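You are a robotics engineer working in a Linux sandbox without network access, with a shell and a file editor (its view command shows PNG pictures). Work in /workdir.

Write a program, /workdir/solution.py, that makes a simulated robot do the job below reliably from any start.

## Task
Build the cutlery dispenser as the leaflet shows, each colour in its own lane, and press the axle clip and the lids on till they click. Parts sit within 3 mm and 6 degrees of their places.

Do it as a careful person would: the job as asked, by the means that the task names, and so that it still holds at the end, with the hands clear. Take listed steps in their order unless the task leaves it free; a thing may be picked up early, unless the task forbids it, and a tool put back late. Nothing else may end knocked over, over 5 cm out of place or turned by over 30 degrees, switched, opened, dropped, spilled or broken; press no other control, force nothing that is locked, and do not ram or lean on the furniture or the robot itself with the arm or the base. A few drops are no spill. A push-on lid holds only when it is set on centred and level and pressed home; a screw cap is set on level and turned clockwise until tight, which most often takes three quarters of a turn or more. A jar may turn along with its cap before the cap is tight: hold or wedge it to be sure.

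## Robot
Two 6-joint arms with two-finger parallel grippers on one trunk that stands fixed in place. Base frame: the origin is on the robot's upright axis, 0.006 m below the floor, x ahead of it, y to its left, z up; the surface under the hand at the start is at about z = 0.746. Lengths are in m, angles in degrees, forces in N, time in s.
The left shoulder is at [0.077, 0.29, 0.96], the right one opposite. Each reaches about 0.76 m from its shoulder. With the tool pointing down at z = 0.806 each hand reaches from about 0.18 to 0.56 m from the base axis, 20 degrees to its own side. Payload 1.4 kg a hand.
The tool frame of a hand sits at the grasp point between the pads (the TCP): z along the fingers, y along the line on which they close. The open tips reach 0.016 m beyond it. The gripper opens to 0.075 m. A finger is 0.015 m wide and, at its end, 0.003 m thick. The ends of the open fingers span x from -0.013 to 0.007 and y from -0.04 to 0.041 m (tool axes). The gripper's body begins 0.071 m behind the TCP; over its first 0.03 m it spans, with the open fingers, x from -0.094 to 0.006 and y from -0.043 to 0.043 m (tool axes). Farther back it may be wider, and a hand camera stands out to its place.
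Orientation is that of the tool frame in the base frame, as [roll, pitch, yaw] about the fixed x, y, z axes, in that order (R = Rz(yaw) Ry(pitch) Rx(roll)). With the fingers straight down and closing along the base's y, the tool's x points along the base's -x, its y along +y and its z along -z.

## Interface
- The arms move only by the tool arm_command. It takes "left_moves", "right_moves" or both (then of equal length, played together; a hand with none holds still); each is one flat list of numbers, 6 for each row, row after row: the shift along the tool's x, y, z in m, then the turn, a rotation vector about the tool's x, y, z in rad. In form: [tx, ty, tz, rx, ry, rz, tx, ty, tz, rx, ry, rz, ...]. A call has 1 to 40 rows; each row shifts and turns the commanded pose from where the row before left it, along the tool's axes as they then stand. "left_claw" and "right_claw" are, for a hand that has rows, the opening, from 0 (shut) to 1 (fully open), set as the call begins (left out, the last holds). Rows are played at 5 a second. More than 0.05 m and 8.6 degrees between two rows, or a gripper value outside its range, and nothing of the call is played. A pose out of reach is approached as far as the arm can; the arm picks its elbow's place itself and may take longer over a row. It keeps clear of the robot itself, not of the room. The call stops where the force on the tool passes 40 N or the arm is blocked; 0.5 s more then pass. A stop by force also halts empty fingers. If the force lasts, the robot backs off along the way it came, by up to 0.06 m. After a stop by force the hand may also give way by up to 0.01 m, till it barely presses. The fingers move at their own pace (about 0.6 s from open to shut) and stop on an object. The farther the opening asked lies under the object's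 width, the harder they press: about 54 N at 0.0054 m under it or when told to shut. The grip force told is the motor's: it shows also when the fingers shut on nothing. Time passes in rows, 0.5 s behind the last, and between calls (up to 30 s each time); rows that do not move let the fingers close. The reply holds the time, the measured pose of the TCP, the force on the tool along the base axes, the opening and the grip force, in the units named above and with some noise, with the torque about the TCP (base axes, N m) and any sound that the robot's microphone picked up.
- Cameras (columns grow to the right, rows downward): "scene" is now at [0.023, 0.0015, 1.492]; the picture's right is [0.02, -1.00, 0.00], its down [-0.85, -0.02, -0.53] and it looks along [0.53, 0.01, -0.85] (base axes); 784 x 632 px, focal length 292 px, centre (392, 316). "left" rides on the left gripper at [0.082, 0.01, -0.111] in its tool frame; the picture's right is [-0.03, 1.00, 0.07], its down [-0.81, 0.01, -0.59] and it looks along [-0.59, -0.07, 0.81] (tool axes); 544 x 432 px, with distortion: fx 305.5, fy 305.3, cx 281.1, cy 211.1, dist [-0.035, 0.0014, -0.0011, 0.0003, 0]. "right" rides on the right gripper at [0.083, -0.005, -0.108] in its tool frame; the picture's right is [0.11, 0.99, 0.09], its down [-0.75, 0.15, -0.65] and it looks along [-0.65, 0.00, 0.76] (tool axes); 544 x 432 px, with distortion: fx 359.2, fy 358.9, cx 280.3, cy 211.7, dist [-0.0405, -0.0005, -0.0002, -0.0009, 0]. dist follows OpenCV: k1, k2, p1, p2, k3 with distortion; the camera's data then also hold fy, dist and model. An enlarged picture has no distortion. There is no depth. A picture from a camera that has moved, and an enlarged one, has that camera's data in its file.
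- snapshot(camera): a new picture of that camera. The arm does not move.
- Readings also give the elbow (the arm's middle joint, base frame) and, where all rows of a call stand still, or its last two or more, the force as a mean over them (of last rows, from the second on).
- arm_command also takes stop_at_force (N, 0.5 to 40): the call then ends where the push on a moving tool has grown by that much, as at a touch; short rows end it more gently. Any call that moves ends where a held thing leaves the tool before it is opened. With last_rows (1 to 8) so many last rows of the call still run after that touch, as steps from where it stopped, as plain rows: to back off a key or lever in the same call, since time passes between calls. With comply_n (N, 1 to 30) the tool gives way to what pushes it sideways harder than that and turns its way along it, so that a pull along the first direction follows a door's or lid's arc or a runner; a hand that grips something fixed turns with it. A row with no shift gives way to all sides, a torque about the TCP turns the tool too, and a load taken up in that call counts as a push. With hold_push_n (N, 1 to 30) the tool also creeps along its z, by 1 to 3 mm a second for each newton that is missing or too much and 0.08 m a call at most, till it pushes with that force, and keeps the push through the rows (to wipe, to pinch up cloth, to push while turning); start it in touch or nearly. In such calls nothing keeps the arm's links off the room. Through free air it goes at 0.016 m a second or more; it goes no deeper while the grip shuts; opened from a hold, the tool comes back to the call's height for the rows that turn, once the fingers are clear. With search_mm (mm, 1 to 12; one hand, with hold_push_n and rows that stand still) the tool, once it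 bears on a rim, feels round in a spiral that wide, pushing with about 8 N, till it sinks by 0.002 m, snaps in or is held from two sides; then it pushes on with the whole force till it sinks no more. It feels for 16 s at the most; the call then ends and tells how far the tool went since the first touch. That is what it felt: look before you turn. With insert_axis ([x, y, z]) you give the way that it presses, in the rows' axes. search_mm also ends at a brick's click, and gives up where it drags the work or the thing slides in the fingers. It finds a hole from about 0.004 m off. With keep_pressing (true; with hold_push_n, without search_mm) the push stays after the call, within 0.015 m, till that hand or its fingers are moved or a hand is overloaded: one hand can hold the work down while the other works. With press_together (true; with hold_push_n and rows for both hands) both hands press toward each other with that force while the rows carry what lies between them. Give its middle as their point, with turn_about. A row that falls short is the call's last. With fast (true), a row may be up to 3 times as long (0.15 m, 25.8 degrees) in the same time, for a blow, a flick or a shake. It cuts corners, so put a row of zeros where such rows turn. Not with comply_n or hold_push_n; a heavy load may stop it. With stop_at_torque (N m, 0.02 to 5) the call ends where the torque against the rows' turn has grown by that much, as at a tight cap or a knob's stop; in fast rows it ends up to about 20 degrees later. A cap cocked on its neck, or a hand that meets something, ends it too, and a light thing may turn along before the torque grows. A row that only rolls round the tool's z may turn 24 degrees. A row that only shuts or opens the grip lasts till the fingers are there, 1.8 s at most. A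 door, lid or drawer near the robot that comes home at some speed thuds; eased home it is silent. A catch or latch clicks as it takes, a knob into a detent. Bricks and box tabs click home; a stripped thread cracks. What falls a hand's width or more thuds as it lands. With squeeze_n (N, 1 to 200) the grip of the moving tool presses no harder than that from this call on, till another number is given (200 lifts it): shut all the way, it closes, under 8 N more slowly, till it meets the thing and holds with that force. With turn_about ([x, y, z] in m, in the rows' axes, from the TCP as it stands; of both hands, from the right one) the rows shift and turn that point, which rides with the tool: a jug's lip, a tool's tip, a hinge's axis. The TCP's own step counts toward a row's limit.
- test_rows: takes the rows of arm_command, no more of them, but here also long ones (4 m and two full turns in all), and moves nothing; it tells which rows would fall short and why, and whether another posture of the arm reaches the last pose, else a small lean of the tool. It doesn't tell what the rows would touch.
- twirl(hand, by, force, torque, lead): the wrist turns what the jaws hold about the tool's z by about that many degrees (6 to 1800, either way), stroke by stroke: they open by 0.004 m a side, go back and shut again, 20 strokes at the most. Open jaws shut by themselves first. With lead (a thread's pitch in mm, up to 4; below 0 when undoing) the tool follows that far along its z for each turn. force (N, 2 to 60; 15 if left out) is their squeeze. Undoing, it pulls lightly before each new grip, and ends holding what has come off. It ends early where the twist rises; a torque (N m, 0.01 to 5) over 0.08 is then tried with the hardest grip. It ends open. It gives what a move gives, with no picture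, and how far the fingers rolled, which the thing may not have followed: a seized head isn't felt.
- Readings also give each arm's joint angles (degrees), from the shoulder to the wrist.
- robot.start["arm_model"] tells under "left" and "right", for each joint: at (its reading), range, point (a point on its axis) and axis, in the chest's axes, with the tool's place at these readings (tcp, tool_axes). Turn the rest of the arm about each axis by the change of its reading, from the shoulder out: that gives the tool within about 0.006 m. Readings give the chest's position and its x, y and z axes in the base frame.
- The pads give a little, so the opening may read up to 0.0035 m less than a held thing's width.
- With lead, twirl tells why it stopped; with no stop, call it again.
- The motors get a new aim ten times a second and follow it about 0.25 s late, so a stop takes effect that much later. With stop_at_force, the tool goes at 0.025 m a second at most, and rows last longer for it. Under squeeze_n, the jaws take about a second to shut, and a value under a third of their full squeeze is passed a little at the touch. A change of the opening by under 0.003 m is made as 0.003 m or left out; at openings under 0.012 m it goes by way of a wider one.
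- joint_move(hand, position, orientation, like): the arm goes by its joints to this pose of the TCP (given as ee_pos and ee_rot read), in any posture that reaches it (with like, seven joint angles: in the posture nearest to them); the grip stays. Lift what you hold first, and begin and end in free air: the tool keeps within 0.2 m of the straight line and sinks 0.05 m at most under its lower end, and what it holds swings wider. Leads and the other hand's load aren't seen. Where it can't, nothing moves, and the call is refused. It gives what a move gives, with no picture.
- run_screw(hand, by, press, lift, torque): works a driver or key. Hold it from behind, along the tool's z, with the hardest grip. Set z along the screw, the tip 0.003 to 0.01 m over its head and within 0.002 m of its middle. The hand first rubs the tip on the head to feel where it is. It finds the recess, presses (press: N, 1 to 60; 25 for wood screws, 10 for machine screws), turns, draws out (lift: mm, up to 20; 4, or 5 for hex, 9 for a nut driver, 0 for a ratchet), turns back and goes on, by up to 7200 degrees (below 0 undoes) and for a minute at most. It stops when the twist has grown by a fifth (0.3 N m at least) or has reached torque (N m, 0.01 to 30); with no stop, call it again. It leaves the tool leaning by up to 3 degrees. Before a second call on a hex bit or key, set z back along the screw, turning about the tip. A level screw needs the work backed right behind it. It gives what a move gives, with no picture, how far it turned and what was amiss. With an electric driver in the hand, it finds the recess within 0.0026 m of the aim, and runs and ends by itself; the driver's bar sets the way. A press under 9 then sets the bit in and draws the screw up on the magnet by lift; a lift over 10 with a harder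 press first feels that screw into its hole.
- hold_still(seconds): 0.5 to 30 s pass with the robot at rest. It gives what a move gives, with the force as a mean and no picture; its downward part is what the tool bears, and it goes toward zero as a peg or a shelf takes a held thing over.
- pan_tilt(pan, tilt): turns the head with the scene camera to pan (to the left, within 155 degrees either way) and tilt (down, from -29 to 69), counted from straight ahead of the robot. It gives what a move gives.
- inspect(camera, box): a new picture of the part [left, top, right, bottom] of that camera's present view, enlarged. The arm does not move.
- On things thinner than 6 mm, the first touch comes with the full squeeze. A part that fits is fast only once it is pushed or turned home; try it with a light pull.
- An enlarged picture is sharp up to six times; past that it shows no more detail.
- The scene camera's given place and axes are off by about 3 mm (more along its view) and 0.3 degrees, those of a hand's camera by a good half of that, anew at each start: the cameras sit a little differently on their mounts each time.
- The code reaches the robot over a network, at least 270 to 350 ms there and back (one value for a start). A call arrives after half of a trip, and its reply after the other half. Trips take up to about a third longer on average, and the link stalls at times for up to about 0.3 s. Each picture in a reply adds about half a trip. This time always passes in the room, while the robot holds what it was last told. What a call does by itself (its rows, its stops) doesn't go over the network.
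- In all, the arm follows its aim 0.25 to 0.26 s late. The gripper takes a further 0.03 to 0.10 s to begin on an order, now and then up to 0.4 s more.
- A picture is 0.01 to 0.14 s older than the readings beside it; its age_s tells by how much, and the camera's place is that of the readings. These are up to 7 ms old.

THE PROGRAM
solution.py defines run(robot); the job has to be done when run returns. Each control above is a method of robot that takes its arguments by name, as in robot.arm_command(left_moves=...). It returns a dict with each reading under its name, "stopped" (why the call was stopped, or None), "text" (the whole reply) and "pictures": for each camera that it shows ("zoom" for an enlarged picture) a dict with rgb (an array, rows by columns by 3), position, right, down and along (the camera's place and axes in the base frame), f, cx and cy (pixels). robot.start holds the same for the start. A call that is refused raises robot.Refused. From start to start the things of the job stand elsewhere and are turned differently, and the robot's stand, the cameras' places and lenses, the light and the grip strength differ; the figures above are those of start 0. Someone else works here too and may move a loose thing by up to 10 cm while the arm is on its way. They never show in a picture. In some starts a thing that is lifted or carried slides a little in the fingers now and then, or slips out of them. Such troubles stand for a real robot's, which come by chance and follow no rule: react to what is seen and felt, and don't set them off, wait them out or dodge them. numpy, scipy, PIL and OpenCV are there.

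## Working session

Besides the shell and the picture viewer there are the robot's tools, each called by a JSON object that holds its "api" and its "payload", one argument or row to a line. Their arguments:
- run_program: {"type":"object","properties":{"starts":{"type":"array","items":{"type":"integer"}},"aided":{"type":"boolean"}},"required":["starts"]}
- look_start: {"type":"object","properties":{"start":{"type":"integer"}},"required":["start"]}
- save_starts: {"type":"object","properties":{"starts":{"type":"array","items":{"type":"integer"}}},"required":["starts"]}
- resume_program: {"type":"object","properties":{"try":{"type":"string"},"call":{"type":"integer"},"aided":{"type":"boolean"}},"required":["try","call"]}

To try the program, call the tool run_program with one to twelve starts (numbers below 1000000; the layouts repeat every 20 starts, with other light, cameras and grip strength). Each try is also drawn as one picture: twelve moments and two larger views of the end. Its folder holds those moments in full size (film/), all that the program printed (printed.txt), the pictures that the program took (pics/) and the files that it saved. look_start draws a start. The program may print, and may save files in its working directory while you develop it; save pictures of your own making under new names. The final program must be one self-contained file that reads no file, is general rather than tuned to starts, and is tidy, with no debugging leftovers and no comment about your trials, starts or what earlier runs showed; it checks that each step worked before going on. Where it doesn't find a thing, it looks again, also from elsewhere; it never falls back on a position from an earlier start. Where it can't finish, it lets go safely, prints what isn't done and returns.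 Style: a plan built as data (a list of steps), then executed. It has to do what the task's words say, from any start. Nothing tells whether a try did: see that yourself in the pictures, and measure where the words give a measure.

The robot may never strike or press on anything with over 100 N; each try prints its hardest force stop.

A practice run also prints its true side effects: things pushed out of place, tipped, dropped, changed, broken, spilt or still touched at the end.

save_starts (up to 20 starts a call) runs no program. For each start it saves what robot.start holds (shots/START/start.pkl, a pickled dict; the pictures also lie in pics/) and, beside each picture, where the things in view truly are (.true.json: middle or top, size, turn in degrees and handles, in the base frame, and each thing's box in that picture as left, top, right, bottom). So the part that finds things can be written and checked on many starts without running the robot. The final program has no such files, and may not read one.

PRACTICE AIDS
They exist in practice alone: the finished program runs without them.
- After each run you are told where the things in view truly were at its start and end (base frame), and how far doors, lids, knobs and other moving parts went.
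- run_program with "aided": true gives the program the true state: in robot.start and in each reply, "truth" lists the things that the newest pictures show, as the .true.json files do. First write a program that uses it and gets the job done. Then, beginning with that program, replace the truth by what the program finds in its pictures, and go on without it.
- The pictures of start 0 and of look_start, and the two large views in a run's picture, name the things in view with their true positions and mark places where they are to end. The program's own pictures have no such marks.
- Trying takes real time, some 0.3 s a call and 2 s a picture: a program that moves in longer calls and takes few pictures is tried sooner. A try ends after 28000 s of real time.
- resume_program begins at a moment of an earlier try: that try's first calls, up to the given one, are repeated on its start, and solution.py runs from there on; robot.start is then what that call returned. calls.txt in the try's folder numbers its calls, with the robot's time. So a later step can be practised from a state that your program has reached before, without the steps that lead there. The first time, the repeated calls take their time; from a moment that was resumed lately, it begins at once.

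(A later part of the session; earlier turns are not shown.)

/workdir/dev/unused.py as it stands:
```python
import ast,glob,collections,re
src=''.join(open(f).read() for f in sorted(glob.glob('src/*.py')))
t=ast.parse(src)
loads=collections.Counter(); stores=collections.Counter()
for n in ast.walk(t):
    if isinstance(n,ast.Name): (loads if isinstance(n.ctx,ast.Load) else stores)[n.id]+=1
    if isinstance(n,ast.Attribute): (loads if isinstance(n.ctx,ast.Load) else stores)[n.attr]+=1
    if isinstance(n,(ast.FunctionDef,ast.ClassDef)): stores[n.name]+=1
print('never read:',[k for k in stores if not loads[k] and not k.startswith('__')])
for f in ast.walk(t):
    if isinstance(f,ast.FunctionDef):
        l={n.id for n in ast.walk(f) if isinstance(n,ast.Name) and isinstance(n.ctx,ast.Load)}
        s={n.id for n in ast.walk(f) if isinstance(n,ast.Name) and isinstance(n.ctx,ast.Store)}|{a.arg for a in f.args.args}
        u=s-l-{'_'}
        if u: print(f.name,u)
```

{"api": "run_program", "payload": {
  "starts": [140,142,144,146,148,149,151,153]
}}

```text
start 140: the program ran to its end; ended at 1433 s after 786 calls; force stops 0; side effects: none; picture: runs/058_start140/film.png
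truly, at the start (base frame, m): dispenser stand middle [0.579, -0.052, 0.784], turned -93.0 degrees; catch tray middle [0.344, -0.275, 0.765], turned 91.0 degrees; green lever middle [0.366, 0.265, 0.772], turned -90.0 degrees; green magazine middle [0.535, 0.403, 0.808], turned 76.0 degrees; orange lever middle [0.382, 0.351, 0.772], turned -120.0 degrees; orange magazine middle [0.533, 0.329, 0.808], turned -97.0 degrees; blue lever middle [0.39, 0.439, 0.772], turned -97.0 degrees; blue magazine middle [0.519, 0.236, 0.808], turned 73.0 degrees; lever axle middle [0.406, -0.303, 0.771], turned 0.0 degrees; green magazine lid middle [0.529, -0.303, 0.762], turned -98.0 degrees; orange magazine lid middle [0.522, -0.218, 0.762], turned -91.0 degrees; blue magazine lid middle [0.511, -0.371, 0.762], turned -95.0 degrees; axle clip middle [0.328, -0.403, 0.775], turned 96.0 degrees; axle board middle [0.467, -0.303, 0.759], turned -90.0 degrees; magazine board middle [0.483, 0.328, 0.755], turned -101.0 degrees
truly, at the end (base frame, m): dispenser stand middle [0.579, -0.049, 0.784], turned -94.0 degrees; catch tray middle [0.47, -0.052, 0.764], turned -94.0 degrees; green lever middle [0.511, 0.009, 0.817], turned -94.0 degrees; green magazine middle [0.635, 0.001, 0.853], turned 86.0 degrees; orange lever middle [0.507, -0.053, 0.817], turned -94.0 degrees; orange magazine middle [0.632, -0.061, 0.853], turned -94.0 degrees; blue lever middle [0.503, -0.116, 0.817], turned -93.0 degrees; blue magazine middle [0.628, -0.124, 0.853], turned 86.0 degrees; lever axle middle [0.523, -0.054, 0.808], turned 176.0 degrees; green magazine lid middle [0.635, 0.001, 0.906], turned -94.0 degrees; orange magazine lid middle [0.632, -0.061, 0.906], turned -94.0 degrees;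 blue magazine lid middle [0.628, -0.124, 0.906], turned -94.0 degrees; axle clip middle [0.53, 0.05, 0.821], turned 88.0 degrees; axle board middle [0.467, -0.303, 0.759], turned -90.0 degrees; magazine board middle [0.491, 0.331, 0.755], turned -102.0 degrees
put in the tray: the tray is not in its place
put in the green magazine: the left arm was stopped: stopped in row 5 (left hand): the held thing left the tool; the commanded pose is now the measured one
The dispenser is built.

start 142: the program ran to its end; ended at 1617 s after 879 calls; force stops 0; side effects: none; picture: runs/058_start142/film.png
truly, at the start (base frame, m): dispenser stand middle [0.554, 0.014, 0.772], turned -81.0 degrees; catch tray middle [0.342, -0.284, 0.752], turned 87.0 degrees; green lever middle [0.356, 0.379, 0.758], turned -100.0 degrees; green magazine middle [0.535, 0.222, 0.798], turned -60.0 degrees; orange lever middle [0.375, 0.195, 0.758], turned -84.0 degrees; orange magazine middle [0.517, 0.383, 0.798], turned -74.0 degrees; blue lever middle [0.365, 0.255, 0.758], turned -74.0 degrees; blue magazine middle [0.523, 0.303, 0.798], turned -70.0 degrees; lever axle middle [0.407, -0.317, 0.758], turned 177.0 degrees; green magazine lid middle [0.547, -0.323, 0.749], turned -84.0 degrees; orange magazine lid middle [0.536, -0.247, 0.749], turned 99.0 degrees; blue magazine lid middle [0.543, -0.415, 0.749], turned 89.0 degrees; axle clip middle [0.337, -0.405, 0.763], turned 97.0 degrees; magazine board middle [0.479, 0.29, 0.74], turned -84.0 degrees; axle board middle [0.474, -0.32, 0.746], turned -93.0 degrees
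truly, at the end (base frame, m): dispenser stand middle [0.554, 0.015, 0.772], turned -81.0 degrees; catch tray middle [0.438, -0.014, 0.751], turned -81.0 degrees; green lever middle [0.468, 0.061, 0.808], turned -80.0 degrees; green magazine middle [0.602, 0.082, 0.848], turned -81.0 degrees; orange lever middle [0.479, -0.007, 0.808], turned -81.0 degrees; orange magazine middle [0.613, 0.014, 0.848], turned -81.0 degrees; blue lever middle [0.489, -0.075, 0.808], turned -81.0 degrees; blue magazine middle [0.624, -0.054, 0.848], turned -81.0 degrees; lever axle middle [0.496, -0.004, 0.799], turned -171.0 degrees; green magazine lid middle [0.602, 0.082, 0.905], turned -81.0 degrees; orange magazine lid middle [0.613, 0.014, 0.905], turned 99.0 degrees; blue magazine lid middle [0.624, -0.054, 0.905], turned 99.0 degrees; axle clip middle [0.478, 0.109, 0.813], turned -80.0 degrees; axle board middle [0.473, -0.32, 0.746], turned -93.0 degrees; magazine board middle [0.479, 0.29, 0.74], turned -84.0 degrees
put in the blue magazine: the blue magazine is not where it was
put in the blue magazine: the blue magazine is not in the hand as it was
press on the orange lid: the orange lid is not in its place
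The dispenser is built.

start 144: the program ran to its end; ended at 1385 s after 782 calls; force stops 0; side effects: none; picture: runs/058_start144/film.png
truly, at the start (base frame, m): dispenser stand middle [0.625, -0.034, 0.778], turned -96.0 degrees; catch tray middle [0.337, -0.26, 0.76], turned 88.0 degrees; green lever middle [0.434, 0.347, 0.765], turned -100.0 degrees; green magazine middle [0.607, 0.308, 0.801], turned 79.0 degrees; orange lever middle [0.422, 0.243, 0.765], turned -127.0 degrees; orange magazine middle [0.583, 0.244, 0.801], turned 87.0 degrees; blue lever middle [0.412, 0.174, 0.765], turned -89.0 degrees; blue magazine middle [0.577, 0.17, 0.801], turned 83.0 degrees; lever axle middle [0.397, -0.289, 0.765], turned 178.0 degrees; green magazine lid middle [0.521, -0.219, 0.757], turned 88.0 degrees; orange magazine lid middle [0.506, -0.299, 0.757], turned 83.0 degrees; blue magazine lid middle [0.524, -0.375, 0.757], turned 85.0 degrees; axle clip middle [0.33, -0.365, 0.769], turned 91.0 degrees; axle board middle [0.458, -0.29, 0.754], turned -92.0 degrees; magazine board middle [0.529, 0.244, 0.749], turned -101.0 degrees
truly, at the end (base frame, m): dispenser stand middle [0.626, -0.033, 0.778], turned -96.0 degrees; catch tray middle [0.519, -0.031, 0.759], turned -97.0 degrees; green lever middle [0.561, 0.028, 0.811], turned -96.0 degrees; green magazine middle [0.684, 0.015, 0.847], turned 84.0 degrees; orange lever middle [0.554, -0.034, 0.811], turned -96.0 degrees; orange magazine middle [0.677, -0.047, 0.847], turned 84.0 degrees; blue lever middle [0.547, -0.096, 0.811], turned -97.0 degrees; blue magazine middle [0.669, -0.11, 0.847], turned 83.0 degrees; lever axle middle [0.57, -0.035, 0.802], turned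 174.0 degrees; green magazine lid middle [0.684, 0.015, 0.899], turned -96.0 degrees; orange magazine lid middle [0.677, -0.047, 0.899], turned 84.0 degrees; blue magazine lid middle [0.669, -0.11, 0.899], turned 83.0 degrees; axle clip middle [0.582, 0.067, 0.815], turned 84.0 degrees; axle board middle [0.457, -0.29, 0.754], turned -92.0 degrees
truly, parts that move: brown carton back bottom flap turns from 90 (shut) to 0 (open) degrees: 0 at the start, 0 to 0 on the way, 0 at the end; brown carton right bottom flap turns from 90 (shut) to 0 (open) degrees: -0 at the start, -0 to -0 on the way, -0 at the end
The dispenser is built.

start 146: the program ran to its end; ended at 1256 s after 656 calls; force stops 0; side effects: none; picture: runs/058_start146/film.png
truly, at the start (base frame, m): dispenser stand middle [0.573, 0.056, 0.776], turned -85.0 degrees; catch tray middle [0.387, -0.194, 0.756], turned 85.0 degrees; green lever middle [0.388, 0.263, 0.763], turned -74.0 degrees; green magazine middle [0.553, 0.25, 0.801], turned -74.0 degrees; orange lever middle [0.382, 0.397, 0.763], turned -66.0 degrees; orange magazine middle [0.548, 0.413, 0.801], turned -95.0 degrees; blue lever middle [0.389, 0.323, 0.763], turned -73.0 degrees; blue magazine middle [0.537, 0.337, 0.801], turned 86.0 degrees; lever axle middle [0.45, -0.229, 0.762], turned 175.0 degrees; green magazine lid middle [0.575, -0.319, 0.753], turned -104.0 degrees; orange magazine lid middle [0.582, -0.241, 0.753], turned 85.0 degrees; blue magazine lid middle [0.578, -0.169, 0.753], turned -97.0 degrees; axle clip middle [0.368, -0.313, 0.766], turned -80.0 degrees; axle board middle [0.515, -0.235, 0.75], turned -95.0 degrees; magazine board middle [0.498, 0.337, 0.745], turned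 -86.0 degrees
truly, at the end (base frame, m): dispenser stand middle [0.573, 0.058, 0.776], turned -85.0 degrees; catch tray middle [0.457, 0.039, 0.755], turned 95.0 degrees; green lever middle [0.492, 0.11, 0.812], turned -86.0 degrees; green magazine middle [0.625, 0.121, 0.851], turned -85.0 degrees; orange lever middle [0.497, 0.042, 0.812], turned -86.0 degrees; orange magazine middle [0.631, 0.052, 0.851], turned -86.0 degrees; blue lever middle [0.502, -0.025, 0.812], turned -86.0 degrees; blue magazine middle [0.636, -0.015, 0.851], turned 94.0 degrees; lever axle middle [0.514, 0.044, 0.803], turned -175.0 degrees; green magazine lid middle [0.625, 0.121, 0.907], turned 95.0 degrees; orange magazine lid middle [0.631, 0.052, 0.907], turned 94.0 degrees; blue magazine lid middle [0.636, -0.015, 0.907], turned -86.0 degrees; axle clip middle [0.505, 0.156, 0.816], turned -85.0 degrees; magazine board middle [0.499, 0.336, 0.745], turned -86.0 degrees
The dispenser is built.

start 148: the program ran to its end; ended at 1233 s after 648 calls; force stops 0; side effects: none; picture: runs/058_start148/film.png
truly, at the start (base frame, m): dispenser stand middle [0.56, -0.012, 0.783], turned -96.0 degrees; catch tray middle [0.37, -0.242, 0.764], turned 87.0 degrees; green lever middle [0.41, 0.348, 0.771], turned -90.0 degrees; green magazine middle [0.591, 0.219, 0.807], turned 94.0 degrees; orange lever middle [0.432, 0.271, 0.771], turned -69.0 degrees; orange magazine middle [0.602, 0.388, 0.807], turned -69.0 degrees; blue lever middle [0.429, 0.184, 0.771], turned -79.0 degrees; blue magazine middle [0.605, 0.308, 0.807], turned -83.0 degrees; lever axle middle [0.43, -0.273, 0.77], turned 177.0 degrees; green magazine lid middle [0.564, -0.21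, 0.761], turned 82.0 degrees; orange magazine lid middle [0.556, -0.362, 0.761], turned 86.0 degrees; blue magazine lid middle [0.542, -0.29, 0.761], turned -92.0 degrees; axle clip middle [0.358, -0.349, 0.773], turned 91.0 degrees; magazine board middle [0.534, 0.297, 0.754], turned -84.0 degrees; axle board middle [0.491, -0.276, 0.758], turned -93.0 degrees
truly, at the end (base frame, m): dispenser stand middle [0.56, -0.011, 0.783], turned -96.0 degrees; catch tray middle [0.451, -0.009, 0.763], turned -96.0 degrees; green lever middle [0.495, 0.05, 0.816], turned -97.0 degrees; green magazine middle [0.619, 0.036, 0.852], turned 84.0 degrees; orange lever middle [0.488, -0.012, 0.816], turned -96.0 degrees; orange magazine middle [0.612, -0.026, 0.852], turned -96.0 degrees; blue lever middle [0.482, -0.076, 0.816], turned -96.0 degrees; blue magazine middle [0.606, -0.088, 0.852], turned -96.0 degrees; lever axle middle [0.504, -0.014, 0.807], turned 174.0 degrees; green magazine lid middle [0.619, 0.036, 0.905], turned 84.0 degrees; orange magazine lid middle [0.612, -0.026, 0.905], turned 84.0 degrees; blue magazine lid middle [0.606, -0.088, 0.905], turned -96.0 degrees; axle clip middle [0.515, 0.09, 0.819], turned 83.0 degrees; axle board middle [0.491, -0.276, 0.758], turned -93.0 degrees
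The dispenser is built.

start 149: the program ran to its end; ended at 1406 s after 734 calls; force stops 0; side effects: none; picture: runs/058_start149/film.png
truly, at the start (base frame, m): dispenser stand middle [0.576, 0.054, 0.791], turned -100.0 degrees; catch tray middle [0.36, -0.279, 0.77], turned 102.0 degrees; green lever middle [0.424, 0.333, 0.776], turned -94.0 degrees; green magazine middle [0.578, 0.418, 0.817], turned -99.0 degrees; orange lever middle [0.419, 0.262, 0.776], turned -72.0 degrees; orange magazine middle [0.567, 0.249, 0.817], turned 94.0 degrees; blue lever middle [0.408, 0.409, 0.776], turned -93.0 degrees; blue magazine middle [0.581, 0.333, 0.817], turned 89.0 degrees; lever axle middle [0.435, -0.291, 0.776], turned -170.0 degrees; green magazine lid middle [0.539, -0.18, 0.766], turned 96.0 degrees; orange magazine lid middle [0.577, -0.359, 0.766], turned 99.0 degrees; blue magazine lid middle [0.565, -0.28, 0.766], turned 95.0 degrees; axle clip middle [0.387, -0.415, 0.78], turned -80.0 degrees; axle board middle [0.502, -0.279, 0.763], turned -80.0 degrees; magazine board middle [0.52, 0.334, 0.757], turned -91.0 degrees
truly, at the end (base frame, m): dispenser stand middle [0.576, 0.054, 0.791], turned -100.0 degrees; catch tray middle [0.455, 0.066, 0.768], turned -100.0 degrees; green lever middle [0.507, 0.127, 0.828], turned -100.0 degrees; green magazine middle [0.645, 0.103, 0.869], turned -100.0 degrees; orange lever middle [0.495, 0.058, 0.828], turned -100.0 degrees; orange magazine middle [0.633, 0.033, 0.869], turned 80.0 degrees; blue lever middle [0.483, -0.013, 0.828], turned -100.0 degrees; blue magazine middle [0.621, -0.037, 0.869], turned 80.0 degrees; lever axle middle [0.513, 0.055, 0.818], turned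 -10.0 degrees; green magazine lid middle [0.645, 0.103, 0.928], turned -100.0 degrees; orange magazine lid middle [0.633, 0.033, 0.928], turned -100.0 degrees; blue magazine lid middle [0.621, -0.037, 0.928], turned 80.0 degrees; axle clip middle [0.533, 0.171, 0.832], turned -99.0 degrees; magazine board middle [0.52, 0.334, 0.757], turned -91.0 degrees; axle board middle [0.502, -0.279, 0.763], turned -80.0 degrees
The dispenser is built.

start 151: the program ran to its end; ended at 1299 s after 685 calls; force stops 0; side effects: none; picture: runs/058_start151/film.png
truly, at the start (base frame, m): dispenser stand middle [0.545, 0.01, 0.781], turned -96.0 degrees; catch tray middle [0.409, -0.197, 0.763], turned 65.0 degrees; green lever middle [0.415, 0.21, 0.769], turned -83.0 degrees; green magazine middle [0.562, 0.401, 0.805], turned -89.0 degrees; orange lever middle [0.372, 0.359, 0.769], turned -76.0 degrees; orange magazine middle [0.589, 0.32, 0.805], turned -92.0 degrees; blue lever middle [0.385, 0.287, 0.769], turned -76.0 degrees; blue magazine middle [0.589, 0.233, 0.805], turned 93.0 degrees; lever axle middle [0.453, -0.247, 0.769], turned 155.0 degrees; green magazine lid middle [0.567, -0.302, 0.76], turned 69.0 degrees; orange magazine lid middle [0.534, -0.36, 0.76], turned 68.0 degrees; blue magazine lid middle [0.586, -0.223, 0.76], turned -119.0 degrees; axle clip middle [0.356, -0.31, 0.772], turned -116.0 degrees; axle board middle [0.507, -0.272, 0.757], turned -115.0 degrees; magazine board middle [0.508, 0.306, 0.753], turned -76.0 degrees
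truly, at the end (base frame, m): dispenser stand middle [0.545, 0.01, 0.781], turned -96.0 degrees; catch tray middle [0.438, 0.011, 0.762], turned 84.0 degrees; green lever middle [0.48, 0.069, 0.814], turned -96.0 degrees; green magazine middle [0.602, 0.057, 0.85], turned -96.0 degrees; orange lever middle [0.474, 0.008, 0.814], turned -96.0 degrees; orange magazine middle [0.596, -0.005, 0.85], turned -96.0 degrees; blue lever middle [0.468, -0.054, 0.814], turned -96.0 degrees; blue magazine middle [0.589, -0.066, 0.85], turned 84.0 degrees; lever axle middle [0.49, 0.006, 0.806], turned 174.0 degrees; green magazine lid middle [0.602, 0.057, 0.901], turned -96.0 degrees; orange magazine lid middle [0.596, -0.005, 0.901], turned 84.0 degrees; blue magazine lid middle [0.589, -0.066, 0.901], turned -96.0 degrees; axle clip middle [0.5, 0.109, 0.818], turned -97.0 degrees; magazine board middle [0.509, 0.306, 0.753], turned -76.0 degrees
The dispenser is built.

start 153: the program ran to its end; ended at 1528 s after 810 calls; force stops 0; side effects: none; picture: runs/058_start153/film.png
truly, at the start (base frame, m): dispenser stand middle [0.606, 0.053, 0.78], turned -92.0 degrees; catch tray middle [0.344, -0.208, 0.76], turned 91.0 degrees; green lever middle [0.389, 0.321, 0.765], turned -111.0 degrees; green magazine middle [0.541, 0.229, 0.804], turned -100.0 degrees; orange lever middle [0.377, 0.246, 0.765], turned -111.0 degrees; orange magazine middle [0.562, 0.295, 0.804], turned -108.0 degrees; blue lever middle [0.43, 0.4, 0.765], turned -89.0 degrees; blue magazine middle [0.571, 0.394, 0.804], turned -98.0 degrees; lever axle middle [0.41, -0.236, 0.766], turned -179.0 degrees; green magazine lid middle [0.549, -0.151, 0.757], turned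 89.0 degrees; orange magazine lid middle [0.547, -0.327, 0.757], turned 84.0 degrees; blue magazine lid middle [0.545, -0.225, 0.757], turned 89.0 degrees; axle clip middle [0.33, -0.344, 0.77], turned 93.0 degrees; axle board middle [0.475, -0.235, 0.754], turned -89.0 degrees; magazine board middle [0.506, 0.319, 0.748], turned -99.0 degrees
truly, at the end (base frame, m): dispenser stand middle [0.607, 0.054, 0.78], turned -92.0 degrees; catch tray middle [0.489, 0.049, 0.759], turned 88.0 degrees; green lever middle [0.532, 0.115, 0.815], turned -92.0 degrees; green magazine middle [0.666, 0.11, 0.854], turned -92.0 degrees; orange lever middle [0.53, 0.048, 0.815], turned -92.0 degrees; orange magazine middle [0.663, 0.043, 0.854], turned -92.0 degrees; blue lever middle [0.527, -0.02, 0.815], turned -92.0 degrees; blue magazine middle [0.661, -0.025, 0.854], turned -92.0 degrees; lever axle middle [0.547, 0.046, 0.806], turned -2.0 degrees; green magazine lid middle [0.666, 0.11, 0.91], turned 88.0 degrees; orange magazine lid middle [0.663, 0.043, 0.91], turned -92.0 degrees; blue magazine lid middle [0.661, -0.025, 0.91], turned 88.0 degrees; axle clip middle [0.551, 0.159, 0.819], turned 89.0 degrees; magazine board middle [0.507, 0.313, 0.748], turned -98.0 degrees
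The dispenser is built.
```

```bash
cd /workdir && cp -r src tmp/src058; for d in runs/058*; do echo -n "$(basename $d):$(grep -c 'heard: snap' $d/log.txt) "; done; echo; grep -h TEXT runs/058*/log.txt | grep -v 'heard: snap' | sed -E 's/ +/ /g' | cut -c1-70; f=runs/058_start142/log.txt; C='s/ +/ /g; s/err \[[^]]*\] //; s/sd .*//'; grep -B9 "blue magazine is not where it was" $f | sed -E "$C" | cut -c1-110; echo; grep -B40 "not in the hand as" $f | grep -v ' fit .* d0.0 a0.0' | sed -E "$C" | cut -c1-110 | tail -14; echo; grep -B45 "orange lid is not in its place" $f | grep -E 'found|push|SEAT|watch|leave|TEXT' | sed -E "$C" | cut -c1-110;  grep -A22 "orange lid is not in its place" $f | grep -E 'mv . . T|fingers' | sed -E "$C" | cut -c1-110
```

```text
058_start140:4 058_start142:4 058_start144:4 058_start146:4 058_start148:4 058_start149:4 058_start151:4 058_start153:4 
1030 TEXT ['stopped in row 5 (left hand): the held thing left the tool
1421 TEXT ['stopped in row 5 (right hand): the arm was blocked (hand o
 746 fetch blue magazine
 746 take_stock
 752 mv l 20 F [ 0. 0. -2.] 
 758 mv r 18 F [-0. -0. -2.] 
 758 grasp blue magazine left 1.6 grip([-30. 0. 84.] z[ 0.94 0. -0.34] c3.2)
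 766 mv l 19 F [ 0. -0. 3.] 
 766 fit #179 green mag 0.82 (l0.82/62) d0.9 a0.1, orange ma 0.37
 766 fit #179 blue maga 0.50 (l0.60/54) d0.0 a0.0
 766 fit #179 blue maga 0.56 (l0.64/54) d0.9 a0.6
 766 SAY put in the blue magazine: the blue magazine is not where it was

 969 fit #237 blue maga 0.54 (r0.68/275 l0.23/77) d40.7 a20.0
 969 watch [ 1.1 -24.7 30.2 -2.8 1.7 -2.8] 
 974 mv l 5 F [ 5. -7. -3.] [ 1.5 5.5 27. 3.3 -2. 0.2]
 974 fit #239 stand 0.56 (s0.19/77 r0.81/218) d0.1 a0.0
 974 fit #239 stand 0.57 (s0.18/76 r0.82/219) d0.6 a0.1
 974 SAY put in the blue magazine: the blue magazine is not in the hand as it was

1378 watch [ 0. 0.4 9.6 -0.1 0.2 0.1] 
1390 leave right orange lid
1392 push r [0. 0. 0.] F [-3.0, -2.0, 2.1] tip [546.7 0.4 918.8] rot [ 0. -0.1 0. ] [ 0.6 0.3 6.3 -0.1 0.2 -0.
1395 found orange lid [ 1.5 0.4 5.4 -0.8 2.4 -0.2]
1408 found orange lid [ 1.8 0.1 5.2 -0.6 2.5 -0.3]
1413 push r [-0. -0. -4.] F [4.2, 1.5, 4.3] tip [604.9 7. 914. ] rot [ 0. -0.9 0.5] 
1415 push r [-0. -0. -9.] F [-1.3, -2.6, 8.1] tip [603.7 8.2 908.4] rot [0. 0.2 0.3] 
1417 push r [ -0. -0. -14.] F [1.0, 1.3, 12.3] tip [597.1 7.2 907.7] rot [0. 0.6 0. ] 
1419 push r [ -0. -0. -19.] F [-0.5, -0.2, 18.8] tip [603.1 9.4 900.3] rot [0.1 0.5 0.1] 
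1421 TEXT ['stopped in row 5 (right hand): the arm was blocked (hand on something outside); the commanded pose
1425 found orange lid [ 1.9 0.2 5.2 -0.4 2.5 -0.2]
1425 SEATED orange lid False [ 1.9 0.2 5.2 -0.4 2.5 -0.2] 
1454 fingers (0, 35) 0.0515 31.5
```

```bash
cd /workdir && cat mk.sh && ./mk.sh && wc solution.py && grep -n "open(\|pickle\|truth\|imwrite\|np.save\|np.load" solution.py; python3 dev/unused.py; awk 'length>120' solution.py | wc -l; python3 -c "import ast;ast.parse(open('solution.py').read())"; df -h . | tail -1; diff -r src tmp/src058 && echo same
```

```text
#!/bin/sh
# mk.sh [devscript [RUN checkpoint]]
cd /workdir; if [ -n "$1" ]; then cat src/*.py dev/common.py dev/harness.py dev/$1.py > solution.py; else cat src/*.py > solution.py; fi
if [ -n "$2" ]; then echo "CK=('$2','$3'); CK_N=${4:-99}" >> solution.py; grep CHECKPOINT runs/$2/log.txt | tr ' ' _ | grep "$3"; fi; python3 -m py_compile solution.py
  2506  14067 125652 solution.py
never read: ['survey', 'calibrate', 'confirm', 'snap_on', 'press_on', '_']
0
/dev/vda        252G   35G   48G  43% /
same
```

```bash
cd /workdir && cat src/i_plan.py && cat st lg
```

```text
# ---------------------------------------------------------------- the plan

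TRIES = 6


@dataclass(frozen=True)
class Step:
    action: str
    subject: object

    def __str__(self):
        return f"{self.action.replace('_', ' ')} the {self.subject}"


def preparation(arms):
    return [Step("survey", STAND), *[Step("calibrate", arm) for arm in arms]]


def assembly(lanes):
    """The leaflet's steps. The magazines come from the left, so the farthest lane is filled first."""
    return [Step("put_in", TRAY),
            *[Step("put_in", lever) for lever in LEVERS],
            *[Step("confirm", part) for part in (TRAY, *LEVERS)],
            Step("thread", AXLE),
            Step("snap_on", CLIP),
            *[Step("put_in", magazine) for magazine in sorted(MAGAZINES, key=lambda part: lanes.get(part.colour, 0))],
            *[Step("press_on", lid) for lid in LIDS],
            Step("confirm", TRAY)]


def clearing_up(arms):
    return [Step(action, arm) for action in ("unload", "park") for arm in arms]


def carry_out(builder, step):
    """Tries a step until it has worked, and tells whether it has."""
    troubles = Setback, builder.robot.Refused
    for tried in range(TRIES):
        builder.planner.whim = 1.5 * tried
        try:
            getattr(builder, step.action)(step.subject)
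            return True
        except troubles as trouble:
            print(f"{step}: {trouble}")
            with contextlib.suppress(*troubles):
                builder.recover()
    return False


def work_off(builder, steps):
    """Carries steps out in their order until one fails, and returns those that are left."""
    return list(itertools.dropwhile(functools.partial(carry_out, builder), steps))


def run(robot):
    builder = Builder(robot)
    arms = builder.arms.values()
    undone = work_off(builder, preparation(arms))
    undone += assembly(builder.lanes) if undone else work_off(builder, assembly(builder.lanes))
    undone += [step for step in clearing_up(arms) if not carry_out(builder, step)]
    print("Not done: " + "; ".join(map(str, undone)) if undone else "The dispenser is built.")
#!/bin/bash
# st RUNPREFIX : one line per start with step times and setbacks
for d in /workdir/runs/$1*; do echo "== $(basename $d)"; grep -E 'CHECKP|SAY|hand_over|TEXT' $d/log.txt | grep -v 'heard: snap' | sed -E 's/ +/ /g; s/CHECKPOINT (put_in_|press_on_|snap_on_|thread_)?//; s/ call [0-9]+//; s/(green|orange|blue) (lev|mag|lid)[a-z]*$/\2/; s/hand_over.*/HO/; s/SAY [^:]*:/!/' | cut -c1-110 | tr '\n' ';'; echo; done
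#!/bin/bash
# lg run from to [pattern to drop]
awk -v a=$2 -v b=$3 '$1>=a && $1<=b' /workdir/runs/$1/log.txt | sed -E 's/ +/ /g; s/\[ /[/g; s/ \]/]/g; s/dq (\[[^]]*\] )?//; s/\. / /g; s/\.\]/]/g; s/-0([] ])/0\1/g' | { if [ "$E" = 1 ]; then cat; else sed -E 's/err \[[^]]*\] //'; fi; } | grep -Ev "${4:-^$}" | cut -c1-${W:-170}
```

{"api": "run_program", "payload": {
  "starts": [200,201,202,203,204,205,206,207]
}}

```text
start 200: the program ran to its end; ended at 1217 s after 643 calls; force stops 0; side effects: none; picture: runs/059_start200/film.png
truly, at the start (base frame, m): dispenser stand middle [0.579, -0.052, 0.784], turned -93.0 degrees; catch tray middle [0.344, -0.275, 0.765], turned 91.0 degrees; green lever middle [0.366, 0.265, 0.772], turned -90.0 degrees; green magazine middle [0.535, 0.403, 0.808], turned 76.0 degrees; orange lever middle [0.382, 0.351, 0.772], turned -120.0 degrees; orange magazine middle [0.533, 0.329, 0.808], turned -97.0 degrees; blue lever middle [0.39, 0.439, 0.772], turned -97.0 degrees; blue magazine middle [0.519, 0.236, 0.808], turned 73.0 degrees; lever axle middle [0.406, -0.303, 0.771], turned 0.0 degrees; green magazine lid middle [0.529, -0.303, 0.762], turned -98.0 degrees; orange magazine lid middle [0.522, -0.218, 0.762], turned -91.0 degrees; blue magazine lid middle [0.511, -0.371, 0.762], turned -95.0 degrees; axle clip middle [0.328, -0.403, 0.775], turned 96.0 degrees; axle board middle [0.467, -0.303, 0.759], turned -90.0 degrees; magazine board middle [0.483, 0.328, 0.755], turned -101.0 degrees
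truly, at the end (base frame, m): dispenser stand middle [0.582, -0.045, 0.784], turned -95.0 degrees; catch tray middle [0.474, -0.046, 0.764], turned -95.0 degrees; green lever middle [0.515, 0.014, 0.817], turned -94.0 degrees; green magazine middle [0.638, 0.004, 0.853], turned 85.0 degrees; orange lever middle [0.51, -0.049, 0.817], turned -95.0 degrees; orange magazine middle [0.633, -0.059, 0.853], turned -95.0 degrees; blue lever middle [0.504, -0.112, 0.817], turned -95.0 degrees; blue magazine middle [0.629, -0.122, 0.853], turned 85.0 degrees; lever axle middle [0.525, -0.049, 0.808], turned 175.0 degrees; green magazine lid middle [0.638, 0.004, 0.906], turned -95.0 degrees; orange magazine lid middle [0.633, -0.059, 0.906], turned -95.0 degrees; blue magazine lid middle [0.629, -0.122, 0.906], turned -95.0 degrees; axle clip middle [0.534, 0.055, 0.821], turned -93.0 degrees; magazine board middle [0.483, 0.331, 0.755], turned -101.0 degrees; axle board middle [0.467, -0.303, 0.759], turned -90.0 degrees
truly, parts that move: brown carton left bottom flap turns from 90 (shut) to 0 (open) degrees: 0 at the start, 0 to 0 on the way, 0 at the end; brown carton back bottom flap turns from 90 (shut) to 0 (open) degrees: 0 at the start, 0 to 0 on the way, 0 at the end
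The dispenser is built.

start 201: the program ran to its end; ended at 1351 s after 715 calls; force stops 0; side effects: none; picture: runs/059_start201/film.png
truly, at the start (base frame, m): dispenser stand middle [0.599, 0.009, 0.788], turned -88.0 degrees; catch tray middle [0.343, -0.311, 0.768], turned 96.0 degrees; green lever middle [0.375, 0.253, 0.773], turned -80.0 degrees; green magazine middle [0.569, 0.266, 0.812], turned -87.0 degrees; orange lever middle [0.394, 0.178, 0.773], turned -74.0 degrees; orange magazine middle [0.554, 0.365, 0.812], turned -82.0 degrees; blue lever middle [0.367, 0.366, 0.773], turned -78.0 degrees; blue magazine middle [0.561, 0.193, 0.812], turned 93.0 degrees; lever axle middle [0.405, -0.327, 0.774], turned -177.0 degrees; green magazine lid middle [0.525, -0.422, 0.765], turned 93.0 degrees; orange magazine lid middle [0.538, -0.345, 0.765], turned 101.0 degrees; blue magazine lid middle [0.527, -0.228, 0.765], turned 88.0 degrees; axle clip middle [0.345, -0.439, 0.778], turned 93.0 degrees; axle board middle [0.47, -0.323, 0.762], turned -87.0 degrees; magazine board middle [0.491, 0.273, 0.756], turned -87.0 degrees
truly, at the end (base frame, m): dispenser stand middle [0.599, 0.009, 0.788], turned -88.0 degrees; catch tray middle [0.483, -0.005, 0.767], turned 92.0 degrees; green lever middle [0.52, 0.064, 0.823], turned -88.0 degrees; green magazine middle [0.653, 0.069, 0.862], turned -88.0 degrees; orange lever middle [0.522, -0.004, 0.823], turned -88.0 degrees; orange magazine middle [0.656, 0.001, 0.862], turned -87.0 degrees; blue lever middle [0.525, -0.071, 0.823], turned -87.0 degrees; blue magazine middle [0.659, -0.066, 0.862], turned 92.0 degrees; lever axle middle [0.54, -0.003, 0.814], turned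 -178.0 degrees; green magazine lid middle [0.653, 0.069, 0.919], turned -88.0 degrees; orange magazine lid middle [0.656, 0.001, 0.919], turned 92.0 degrees; blue magazine lid middle [0.659, -0.066, 0.919], turned 92.0 degrees; axle clip middle [0.535, 0.109, 0.827], turned 95.0 degrees; axle board middle [0.47, -0.323, 0.762], turned -86.0 degrees; magazine board middle [0.493, 0.268, 0.756], turned -86.0 degrees
The dispenser is built.

start 202: the program ran to its end; ended at 1493 s after 800 calls; force stops 0; side effects: none; picture: runs/059_start202/film.png
truly, at the start (base frame, m): dispenser stand middle [0.554, 0.014, 0.772], turned -81.0 degrees; catch tray middle [0.342, -0.284, 0.752], turned 87.0 degrees; green lever middle [0.356, 0.379, 0.758], turned -100.0 degrees; green magazine middle [0.535, 0.222, 0.798], turned -60.0 degrees; orange lever middle [0.375, 0.195, 0.758], turned -84.0 degrees; orange magazine middle [0.517, 0.383, 0.798], turned -74.0 degrees; blue lever middle [0.365, 0.255, 0.758], turned -74.0 degrees; blue magazine middle [0.523, 0.303, 0.798], turned -70.0 degrees; lever axle middle [0.407, -0.317, 0.758], turned 177.0 degrees; green magazine lid middle [0.547, -0.323, 0.749], turned -84.0 degrees; orange magazine lid middle [0.536, -0.247, 0.749], turned 99.0 degrees; blue magazine lid middle [0.543, -0.415, 0.749], turned 89.0 degrees; axle clip middle [0.337, -0.405, 0.763], turned 97.0 degrees; axle board middle [0.474, -0.32, 0.746], turned -93.0 degrees; magazine board middle [0.479, 0.29, 0.74], turned -84.0 degrees
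truly, at the end (base frame, m): dispenser stand middle [0.554, 0.014, 0.772], turned -81.0 degrees; catch tray middle [0.438, -0.014, 0.751], turned 99.0 degrees; green lever middle [0.468, 0.06, 0.808], turned -81.0 degrees; green magazine middle [0.601, 0.081, 0.848], turned -81.0 degrees; orange lever middle [0.478, -0.007, 0.808], turned -80.0 degrees; orange magazine middle [0.612, 0.014, 0.848], turned -81.0 degrees; blue lever middle [0.489, -0.075, 0.808], turned -81.0 degrees; blue magazine middle [0.622, -0.055, 0.848], turned -81.0 degrees; lever axle middle [0.496, -0.004, 0.799], turned -171.0 degrees; green magazine lid middle [0.601, 0.081, 0.905], turned -81.0 degrees; orange magazine lid middle [0.612, 0.014, 0.905], turned 99.0 degrees; blue magazine lid middle [0.622, -0.055, 0.905], turned 99.0 degrees; axle clip middle [0.478, 0.108, 0.813], turned -79.0 degrees; axle board middle [0.473, -0.32, 0.746], turned -93.0 degrees; magazine board middle [0.479, 0.29, 0.74], turned -84.0 degrees
press on the green lid: the green lid is not in its place
The dispenser is built.

start 203: the program ran to its end; ended at 1314 s after 709 calls; force stops 0; side effects: none; picture: runs/059_start203/film.png
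truly, at the start (base frame, m): dispenser stand middle [0.54, -0.014, 0.788], turned -93.0 degrees; catch tray middle [0.371, -0.287, 0.767], turned 92.0 degrees; green lever middle [0.383, 0.203, 0.772], turned -115.0 degrees; green magazine middle [0.573, 0.356, 0.813], turned 78.0 degrees; orange lever middle [0.372, 0.271, 0.772], turned -106.0 degrees; orange magazine middle [0.57, 0.266, 0.813], turned 81.0 degrees; blue lever middle [0.382, 0.369, 0.772], turned -97.0 degrees; blue magazine middle [0.547, 0.184, 0.813], turned -86.0 degrees; lever axle middle [0.442, -0.315, 0.773], turned -178.0 degrees; green magazine lid middle [0.569, -0.401, 0.764], turned 83.0 degrees; orange magazine lid middle [0.575, -0.225, 0.764], turned 99.0 degrees; blue magazine lid middle [0.587, -0.313, 0.764], turned 94.0 degrees; axle clip middle [0.376, -0.43, 0.778], turned 92.0 degrees; magazine board middle [0.498, 0.268, 0.754], turned -95.0 degrees; axle board middle [0.51, -0.312, 0.761], turned -88.0 degrees
truly, at the end (base frame, m): dispenser stand middle [0.54, -0.014, 0.788], turned -93.0 degrees; catch tray middle [0.417, -0.017, 0.766], turned -93.0 degrees; green lever middle [0.463, 0.052, 0.825], turned -93.0 degrees; green magazine middle [0.603, 0.044, 0.867], turned 87.0 degrees; orange lever middle [0.458, -0.02, 0.825], turned -93.0 degrees; orange magazine middle [0.598, -0.027, 0.867], turned 87.0 degrees; blue lever middle [0.454, -0.09, 0.825], turned -93.0 degrees; blue magazine middle [0.594, -0.099, 0.867], turned -93.0 degrees; lever axle middle [0.476, -0.02, 0.816], turned 177.0 degrees; green magazine lid middle [0.603, 0.044, 0.926], turned 87.0 degrees; orange magazine lid middle [0.598, -0.027, 0.926], turned 87.0 degrees; blue magazine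 lid middle [0.594, -0.099, 0.926], turned 87.0 degrees; axle clip middle [0.484, 0.098, 0.83], turned 87.0 degrees; axle board middle [0.51, -0.312, 0.761], turned -88.0 degrees; magazine board middle [0.498, 0.268, 0.754], turned -95.0 degrees
The dispenser is built.

start 204: the program ran to its end; ended at 1321 s after 690 calls; force stops 0; side effects: none; picture: runs/059_start204/film.png
truly, at the start (base frame, m): dispenser stand middle [0.625, -0.034, 0.778], turned -96.0 degrees; catch tray middle [0.337, -0.259, 0.76], turned 88.0 degrees; green lever middle [0.434, 0.347, 0.765], turned -100.0 degrees; green magazine middle [0.606, 0.308, 0.801], turned 79.0 degrees; orange lever middle [0.422, 0.243, 0.765], turned -127.0 degrees; orange magazine middle [0.583, 0.244, 0.801], turned 87.0 degrees; blue lever middle [0.411, 0.175, 0.765], turned -89.0 degrees; blue magazine middle [0.577, 0.17, 0.801], turned 83.0 degrees; lever axle middle [0.398, -0.288, 0.765], turned 178.0 degrees; green magazine lid middle [0.521, -0.218, 0.757], turned 89.0 degrees; orange magazine lid middle [0.507, -0.299, 0.757], turned 83.0 degrees; blue magazine lid middle [0.524, -0.375, 0.757], turned 85.0 degrees; axle clip middle [0.33, -0.365, 0.769], turned 91.0 degrees; axle board middle [0.458, -0.29, 0.754], turned -92.0 degrees; magazine board middle [0.528, 0.244, 0.749], turned -101.0 degrees
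truly, at the end (base frame, m): dispenser stand middle [0.625, -0.034, 0.778], turned -96.0 degrees; catch tray middle [0.518, -0.031, 0.759], turned 83.0 degrees; green lever middle [0.56, 0.027, 0.811], turned -96.0 degrees; green magazine middle [0.683, 0.014, 0.847], turned 83.0 degrees; orange lever middle [0.554, -0.034, 0.811], turned -96.0 degrees; orange magazine middle [0.676, -0.048, 0.847], turned 84.0 degrees; blue lever middle [0.547, -0.097, 0.811], turned -96.0 degrees; blue magazine middle [0.67, -0.11, 0.847], turned 84.0 degrees; lever axle middle [0.57, -0.036, 0.802], turned 174.0 degrees; green magazine lid middle [0.683, 0.014, 0.899], turned -96.0 degrees; orange magazine lid middle [0.676, -0.048, 0.899], turned 84.0 degrees; blue magazine lid middle [0.67, -0.11, 0.899], turned 84.0 degrees; axle clip middle [0.581, 0.067, 0.815], turned 84.0 degrees; axle board middle [0.458, -0.29, 0.754], turned -92.0 degrees
truly, parts that move: brown carton back bottom flap turns from 90 (shut) to 0 (open) degrees: 0 at the start, 0 to 0 on the way, 0 at the end; brown carton front bottom flap turns from 90 (shut) to 0 (open) degrees: 0 at the start, 0 to 0 on the way, 0 at the end; brown carton back wall turns from 90 (shut) to 0 (open) degrees: 178 at the start, 178 to 178 on the way, 178 at the end
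put in the blue lever: the right arm was stopped: stopped in row 16 (right hand): the held thing left the tool; the commanded pose is now the measured one
The dispenser is built.

start 205: the program ran to its end; ended at 1376 s after 736 calls; force stops 0; side effects: none; picture: runs/059_start205/film.png
truly, at the start (base frame, m): dispenser stand middle [0.577, 0.01, 0.78], turned -91.0 degrees; catch tray middle [0.362, -0.246, 0.759], turned 92.0 degrees; green lever middle [0.372, 0.39, 0.766], turned -89.0 degrees; green magazine middle [0.568, 0.321, 0.807], turned 99.0 degrees; orange lever middle [0.38, 0.205, 0.766], turned -88.0 degrees; orange magazine middle [0.556, 0.404, 0.807], turned -93.0 degrees; blue lever middle [0.366, 0.319, 0.765], turned -75.0 degrees; blue magazine middle [0.573, 0.236, 0.807], turned -85.0 degrees; lever axle middle [0.423, -0.271, 0.766], turned 180.0 degrees; green magazine lid middle [0.543, -0.284, 0.756], turned 84.0 degrees; orange magazine lid middle [0.561, -0.361, 0.756], turned -98.0 degrees; blue magazine lid middle [0.539, -0.18, 0.756], turned -85.0 degrees; axle clip middle [0.335, -0.398, 0.77], turned 79.0 degrees; magazine board middle [0.496, 0.306, 0.747], turned -89.0 degrees; axle board middle [0.491, -0.271, 0.753], turned -90.0 degrees
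truly, at the end (base frame, m): dispenser stand middle [0.577, 0.01, 0.78], turned -91.0 degrees; catch tray middle [0.455, 0.002, 0.758], turned 89.0 degrees; green lever middle [0.497, 0.072, 0.818], turned -91.0 degrees; green magazine middle [0.637, 0.071, 0.859], turned 90.0 degrees; orange lever middle [0.496, 0.001, 0.818], turned -91.0 degrees; orange magazine middle [0.636, -0.001, 0.859], turned -91.0 degrees; blue lever middle [0.495, -0.07, 0.818], turned -91.0 degrees; blue magazine middle [0.635, -0.071, 0.859], turned -91.0 degrees; lever axle middle [0.514, 0.001, 0.808], turned 180.0 degrees; green magazine lid middle [0.637, 0.071, 0.918], turned -90.0 degrees; orange magazine lid middle [0.636, -0.001, 0.918], turned -90.0 degrees; blue magazine lid middle [0.635, -0.071, 0.918], turned -91.0 degrees; axle clip middle [0.515, 0.119, 0.822], turned 89.0 degrees; magazine board middle [0.497, 0.305, 0.747], turned -89.0 degrees; axle board middle [0.491, -0.271, 0.753], turned -90.0 degrees
The dispenser is built.

start 206: the program ran to its end; ended at 1300 s after 689 calls; force stops 0; side effects: none; picture: runs/059_start206/film.png
truly, at the start (base frame, m): dispenser stand middle [0.573, 0.056, 0.776], turned -85.0 degrees; catch tray middle [0.387, -0.194, 0.756], turned 85.0 degrees; green lever middle [0.388, 0.263, 0.763], turned -74.0 degrees; green magazine middle [0.553, 0.25, 0.801], turned -74.0 degrees; orange lever middle [0.382, 0.397, 0.763], turned -66.0 degrees; orange magazine middle [0.548, 0.413, 0.801], turned -95.0 degrees; blue lever middle [0.389, 0.323, 0.763], turned -73.0 degrees; blue magazine middle [0.537, 0.337, 0.801], turned 86.0 degrees; lever axle middle [0.45, -0.229, 0.762], turned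 175.0 degrees; green magazine lid middle [0.575, -0.319, 0.753], turned -104.0 degrees; orange magazine lid middle [0.582, -0.241, 0.753], turned 85.0 degrees; blue magazine lid middle [0.578, -0.169, 0.753], turned -97.0 degrees; axle clip middle [0.368, -0.313, 0.766], turned -80.0 degrees; magazine board middle [0.498, 0.337, 0.745], turned -86.0 degrees; axle board middle [0.515, -0.235, 0.75], turned -95.0 degrees
truly, at the end (base frame, m): dispenser stand middle [0.573, 0.061, 0.776], turned -86.0 degrees; catch tray middle [0.458, 0.042, 0.755], turned 94.0 degrees; green lever middle [0.492, 0.114, 0.812], turned -86.0 degrees; green magazine middle [0.626, 0.123, 0.851], turned -86.0 degrees; orange lever middle [0.497, 0.046, 0.812], turned -86.0 degrees; orange magazine middle [0.631, 0.056, 0.851], turned -86.0 degrees; blue lever middle [0.501, -0.022, 0.812], turned -86.0 degrees; blue magazine middle [0.635, -0.012, 0.851], turned 94.0 degrees; lever axle middle [0.514, 0.048, 0.803], turned -176.0 degrees; green magazine lid middle [0.626, 0.123, 0.907], turned 94.0 degrees; orange magazine lid middle [0.631, 0.056, 0.907], turned 94.0 degrees; blue magazine lid middle [0.635, -0.012, 0.907], turned -86.0 degrees; axle clip middle [0.506, 0.16, 0.816], turned -86.0 degrees; magazine board middle [0.499, 0.336, 0.745], turned -86.0 degrees
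put in the tray: the right arm was stopped: stopped in row 6 (right hand): the held thing left the tool; the commanded pose is now the measured one
The dispenser is built.

start 207: the program ran to its end; ended at 1293 s after 675 calls; force stops 0; side effects: none; picture: runs/059_start207/film.png
truly, at the start (base frame, m): dispenser stand middle [0.55, -0.039, 0.787], turned -103.0 degrees; catch tray middle [0.419, -0.266, 0.769], turned 78.0 degrees; green lever middle [0.393, 0.201, 0.774], turned -66.0 degrees; green magazine middle [0.561, 0.381, 0.81], turned 105.0 degrees; orange lever middle [0.379, 0.279, 0.774], turned -69.0 degrees; orange magazine middle [0.563, 0.225, 0.81], turned 115.0 degrees; blue lever middle [0.375, 0.342, 0.774], turned -72.0 degrees; blue magazine middle [0.556, 0.311, 0.81], turned 99.0 degrees; lever axle middle [0.473, -0.305, 0.774], turned 168.0 degrees; green magazine lid middle [0.581, -0.39, 0.766], turned 78.0 degrees; orange magazine lid middle [0.591, -0.318, 0.766], turned 73.0 degrees; axle clip middle [0.393, -0.388, 0.778], turned 78.0 degrees; magazine board middle [0.498, 0.288, 0.758], turned -79.0 degrees; axle board middle [0.531, -0.318, 0.763], turned -102.0 degrees
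truly, at the end (base frame, m): dispenser stand middle [0.551, -0.035, 0.787], turned -104.0 degrees; catch tray middle [0.446, -0.019, 0.768], turned -104.0 degrees; green lever middle [0.495, 0.033, 0.819], turned -104.0 degrees; green magazine middle [0.614, 0.004, 0.855], turned 76.0 degrees; orange lever middle [0.481, -0.027, 0.819], turned -103.0 degrees; orange magazine middle [0.6, -0.056, 0.855], turned 76.0 degrees; blue lever middle [0.466, -0.088, 0.819], turned -104.0 degrees; blue magazine middle [0.585, -0.117, 0.855], turned 76.0 degrees; lever axle middle [0.496, -0.031, 0.811], turned 167.0 degrees; green magazine lid middle [0.614, 0.004, 0.907], turned -104.0 degrees; orange magazine lid middle [0.6, -0.056, 0.907], turned 76.0 degrees; blue magazine lid middle [0.585, -0.117, 0.907], turned 76.0 degrees; axle clip middle [0.52, 0.069, 0.823], turned 77.0 degrees; magazine board middle [0.498, 0.293, 0.758], turned -80.0 degrees; axle board middle [0.531, -0.318, 0.763], turned -102.0 degrees
press on the blue lid: the right arm was stopped: stopped in row 4 (right hand): the held thing left the tool; the commanded pose is now the measured one
The dispenser is built.
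```

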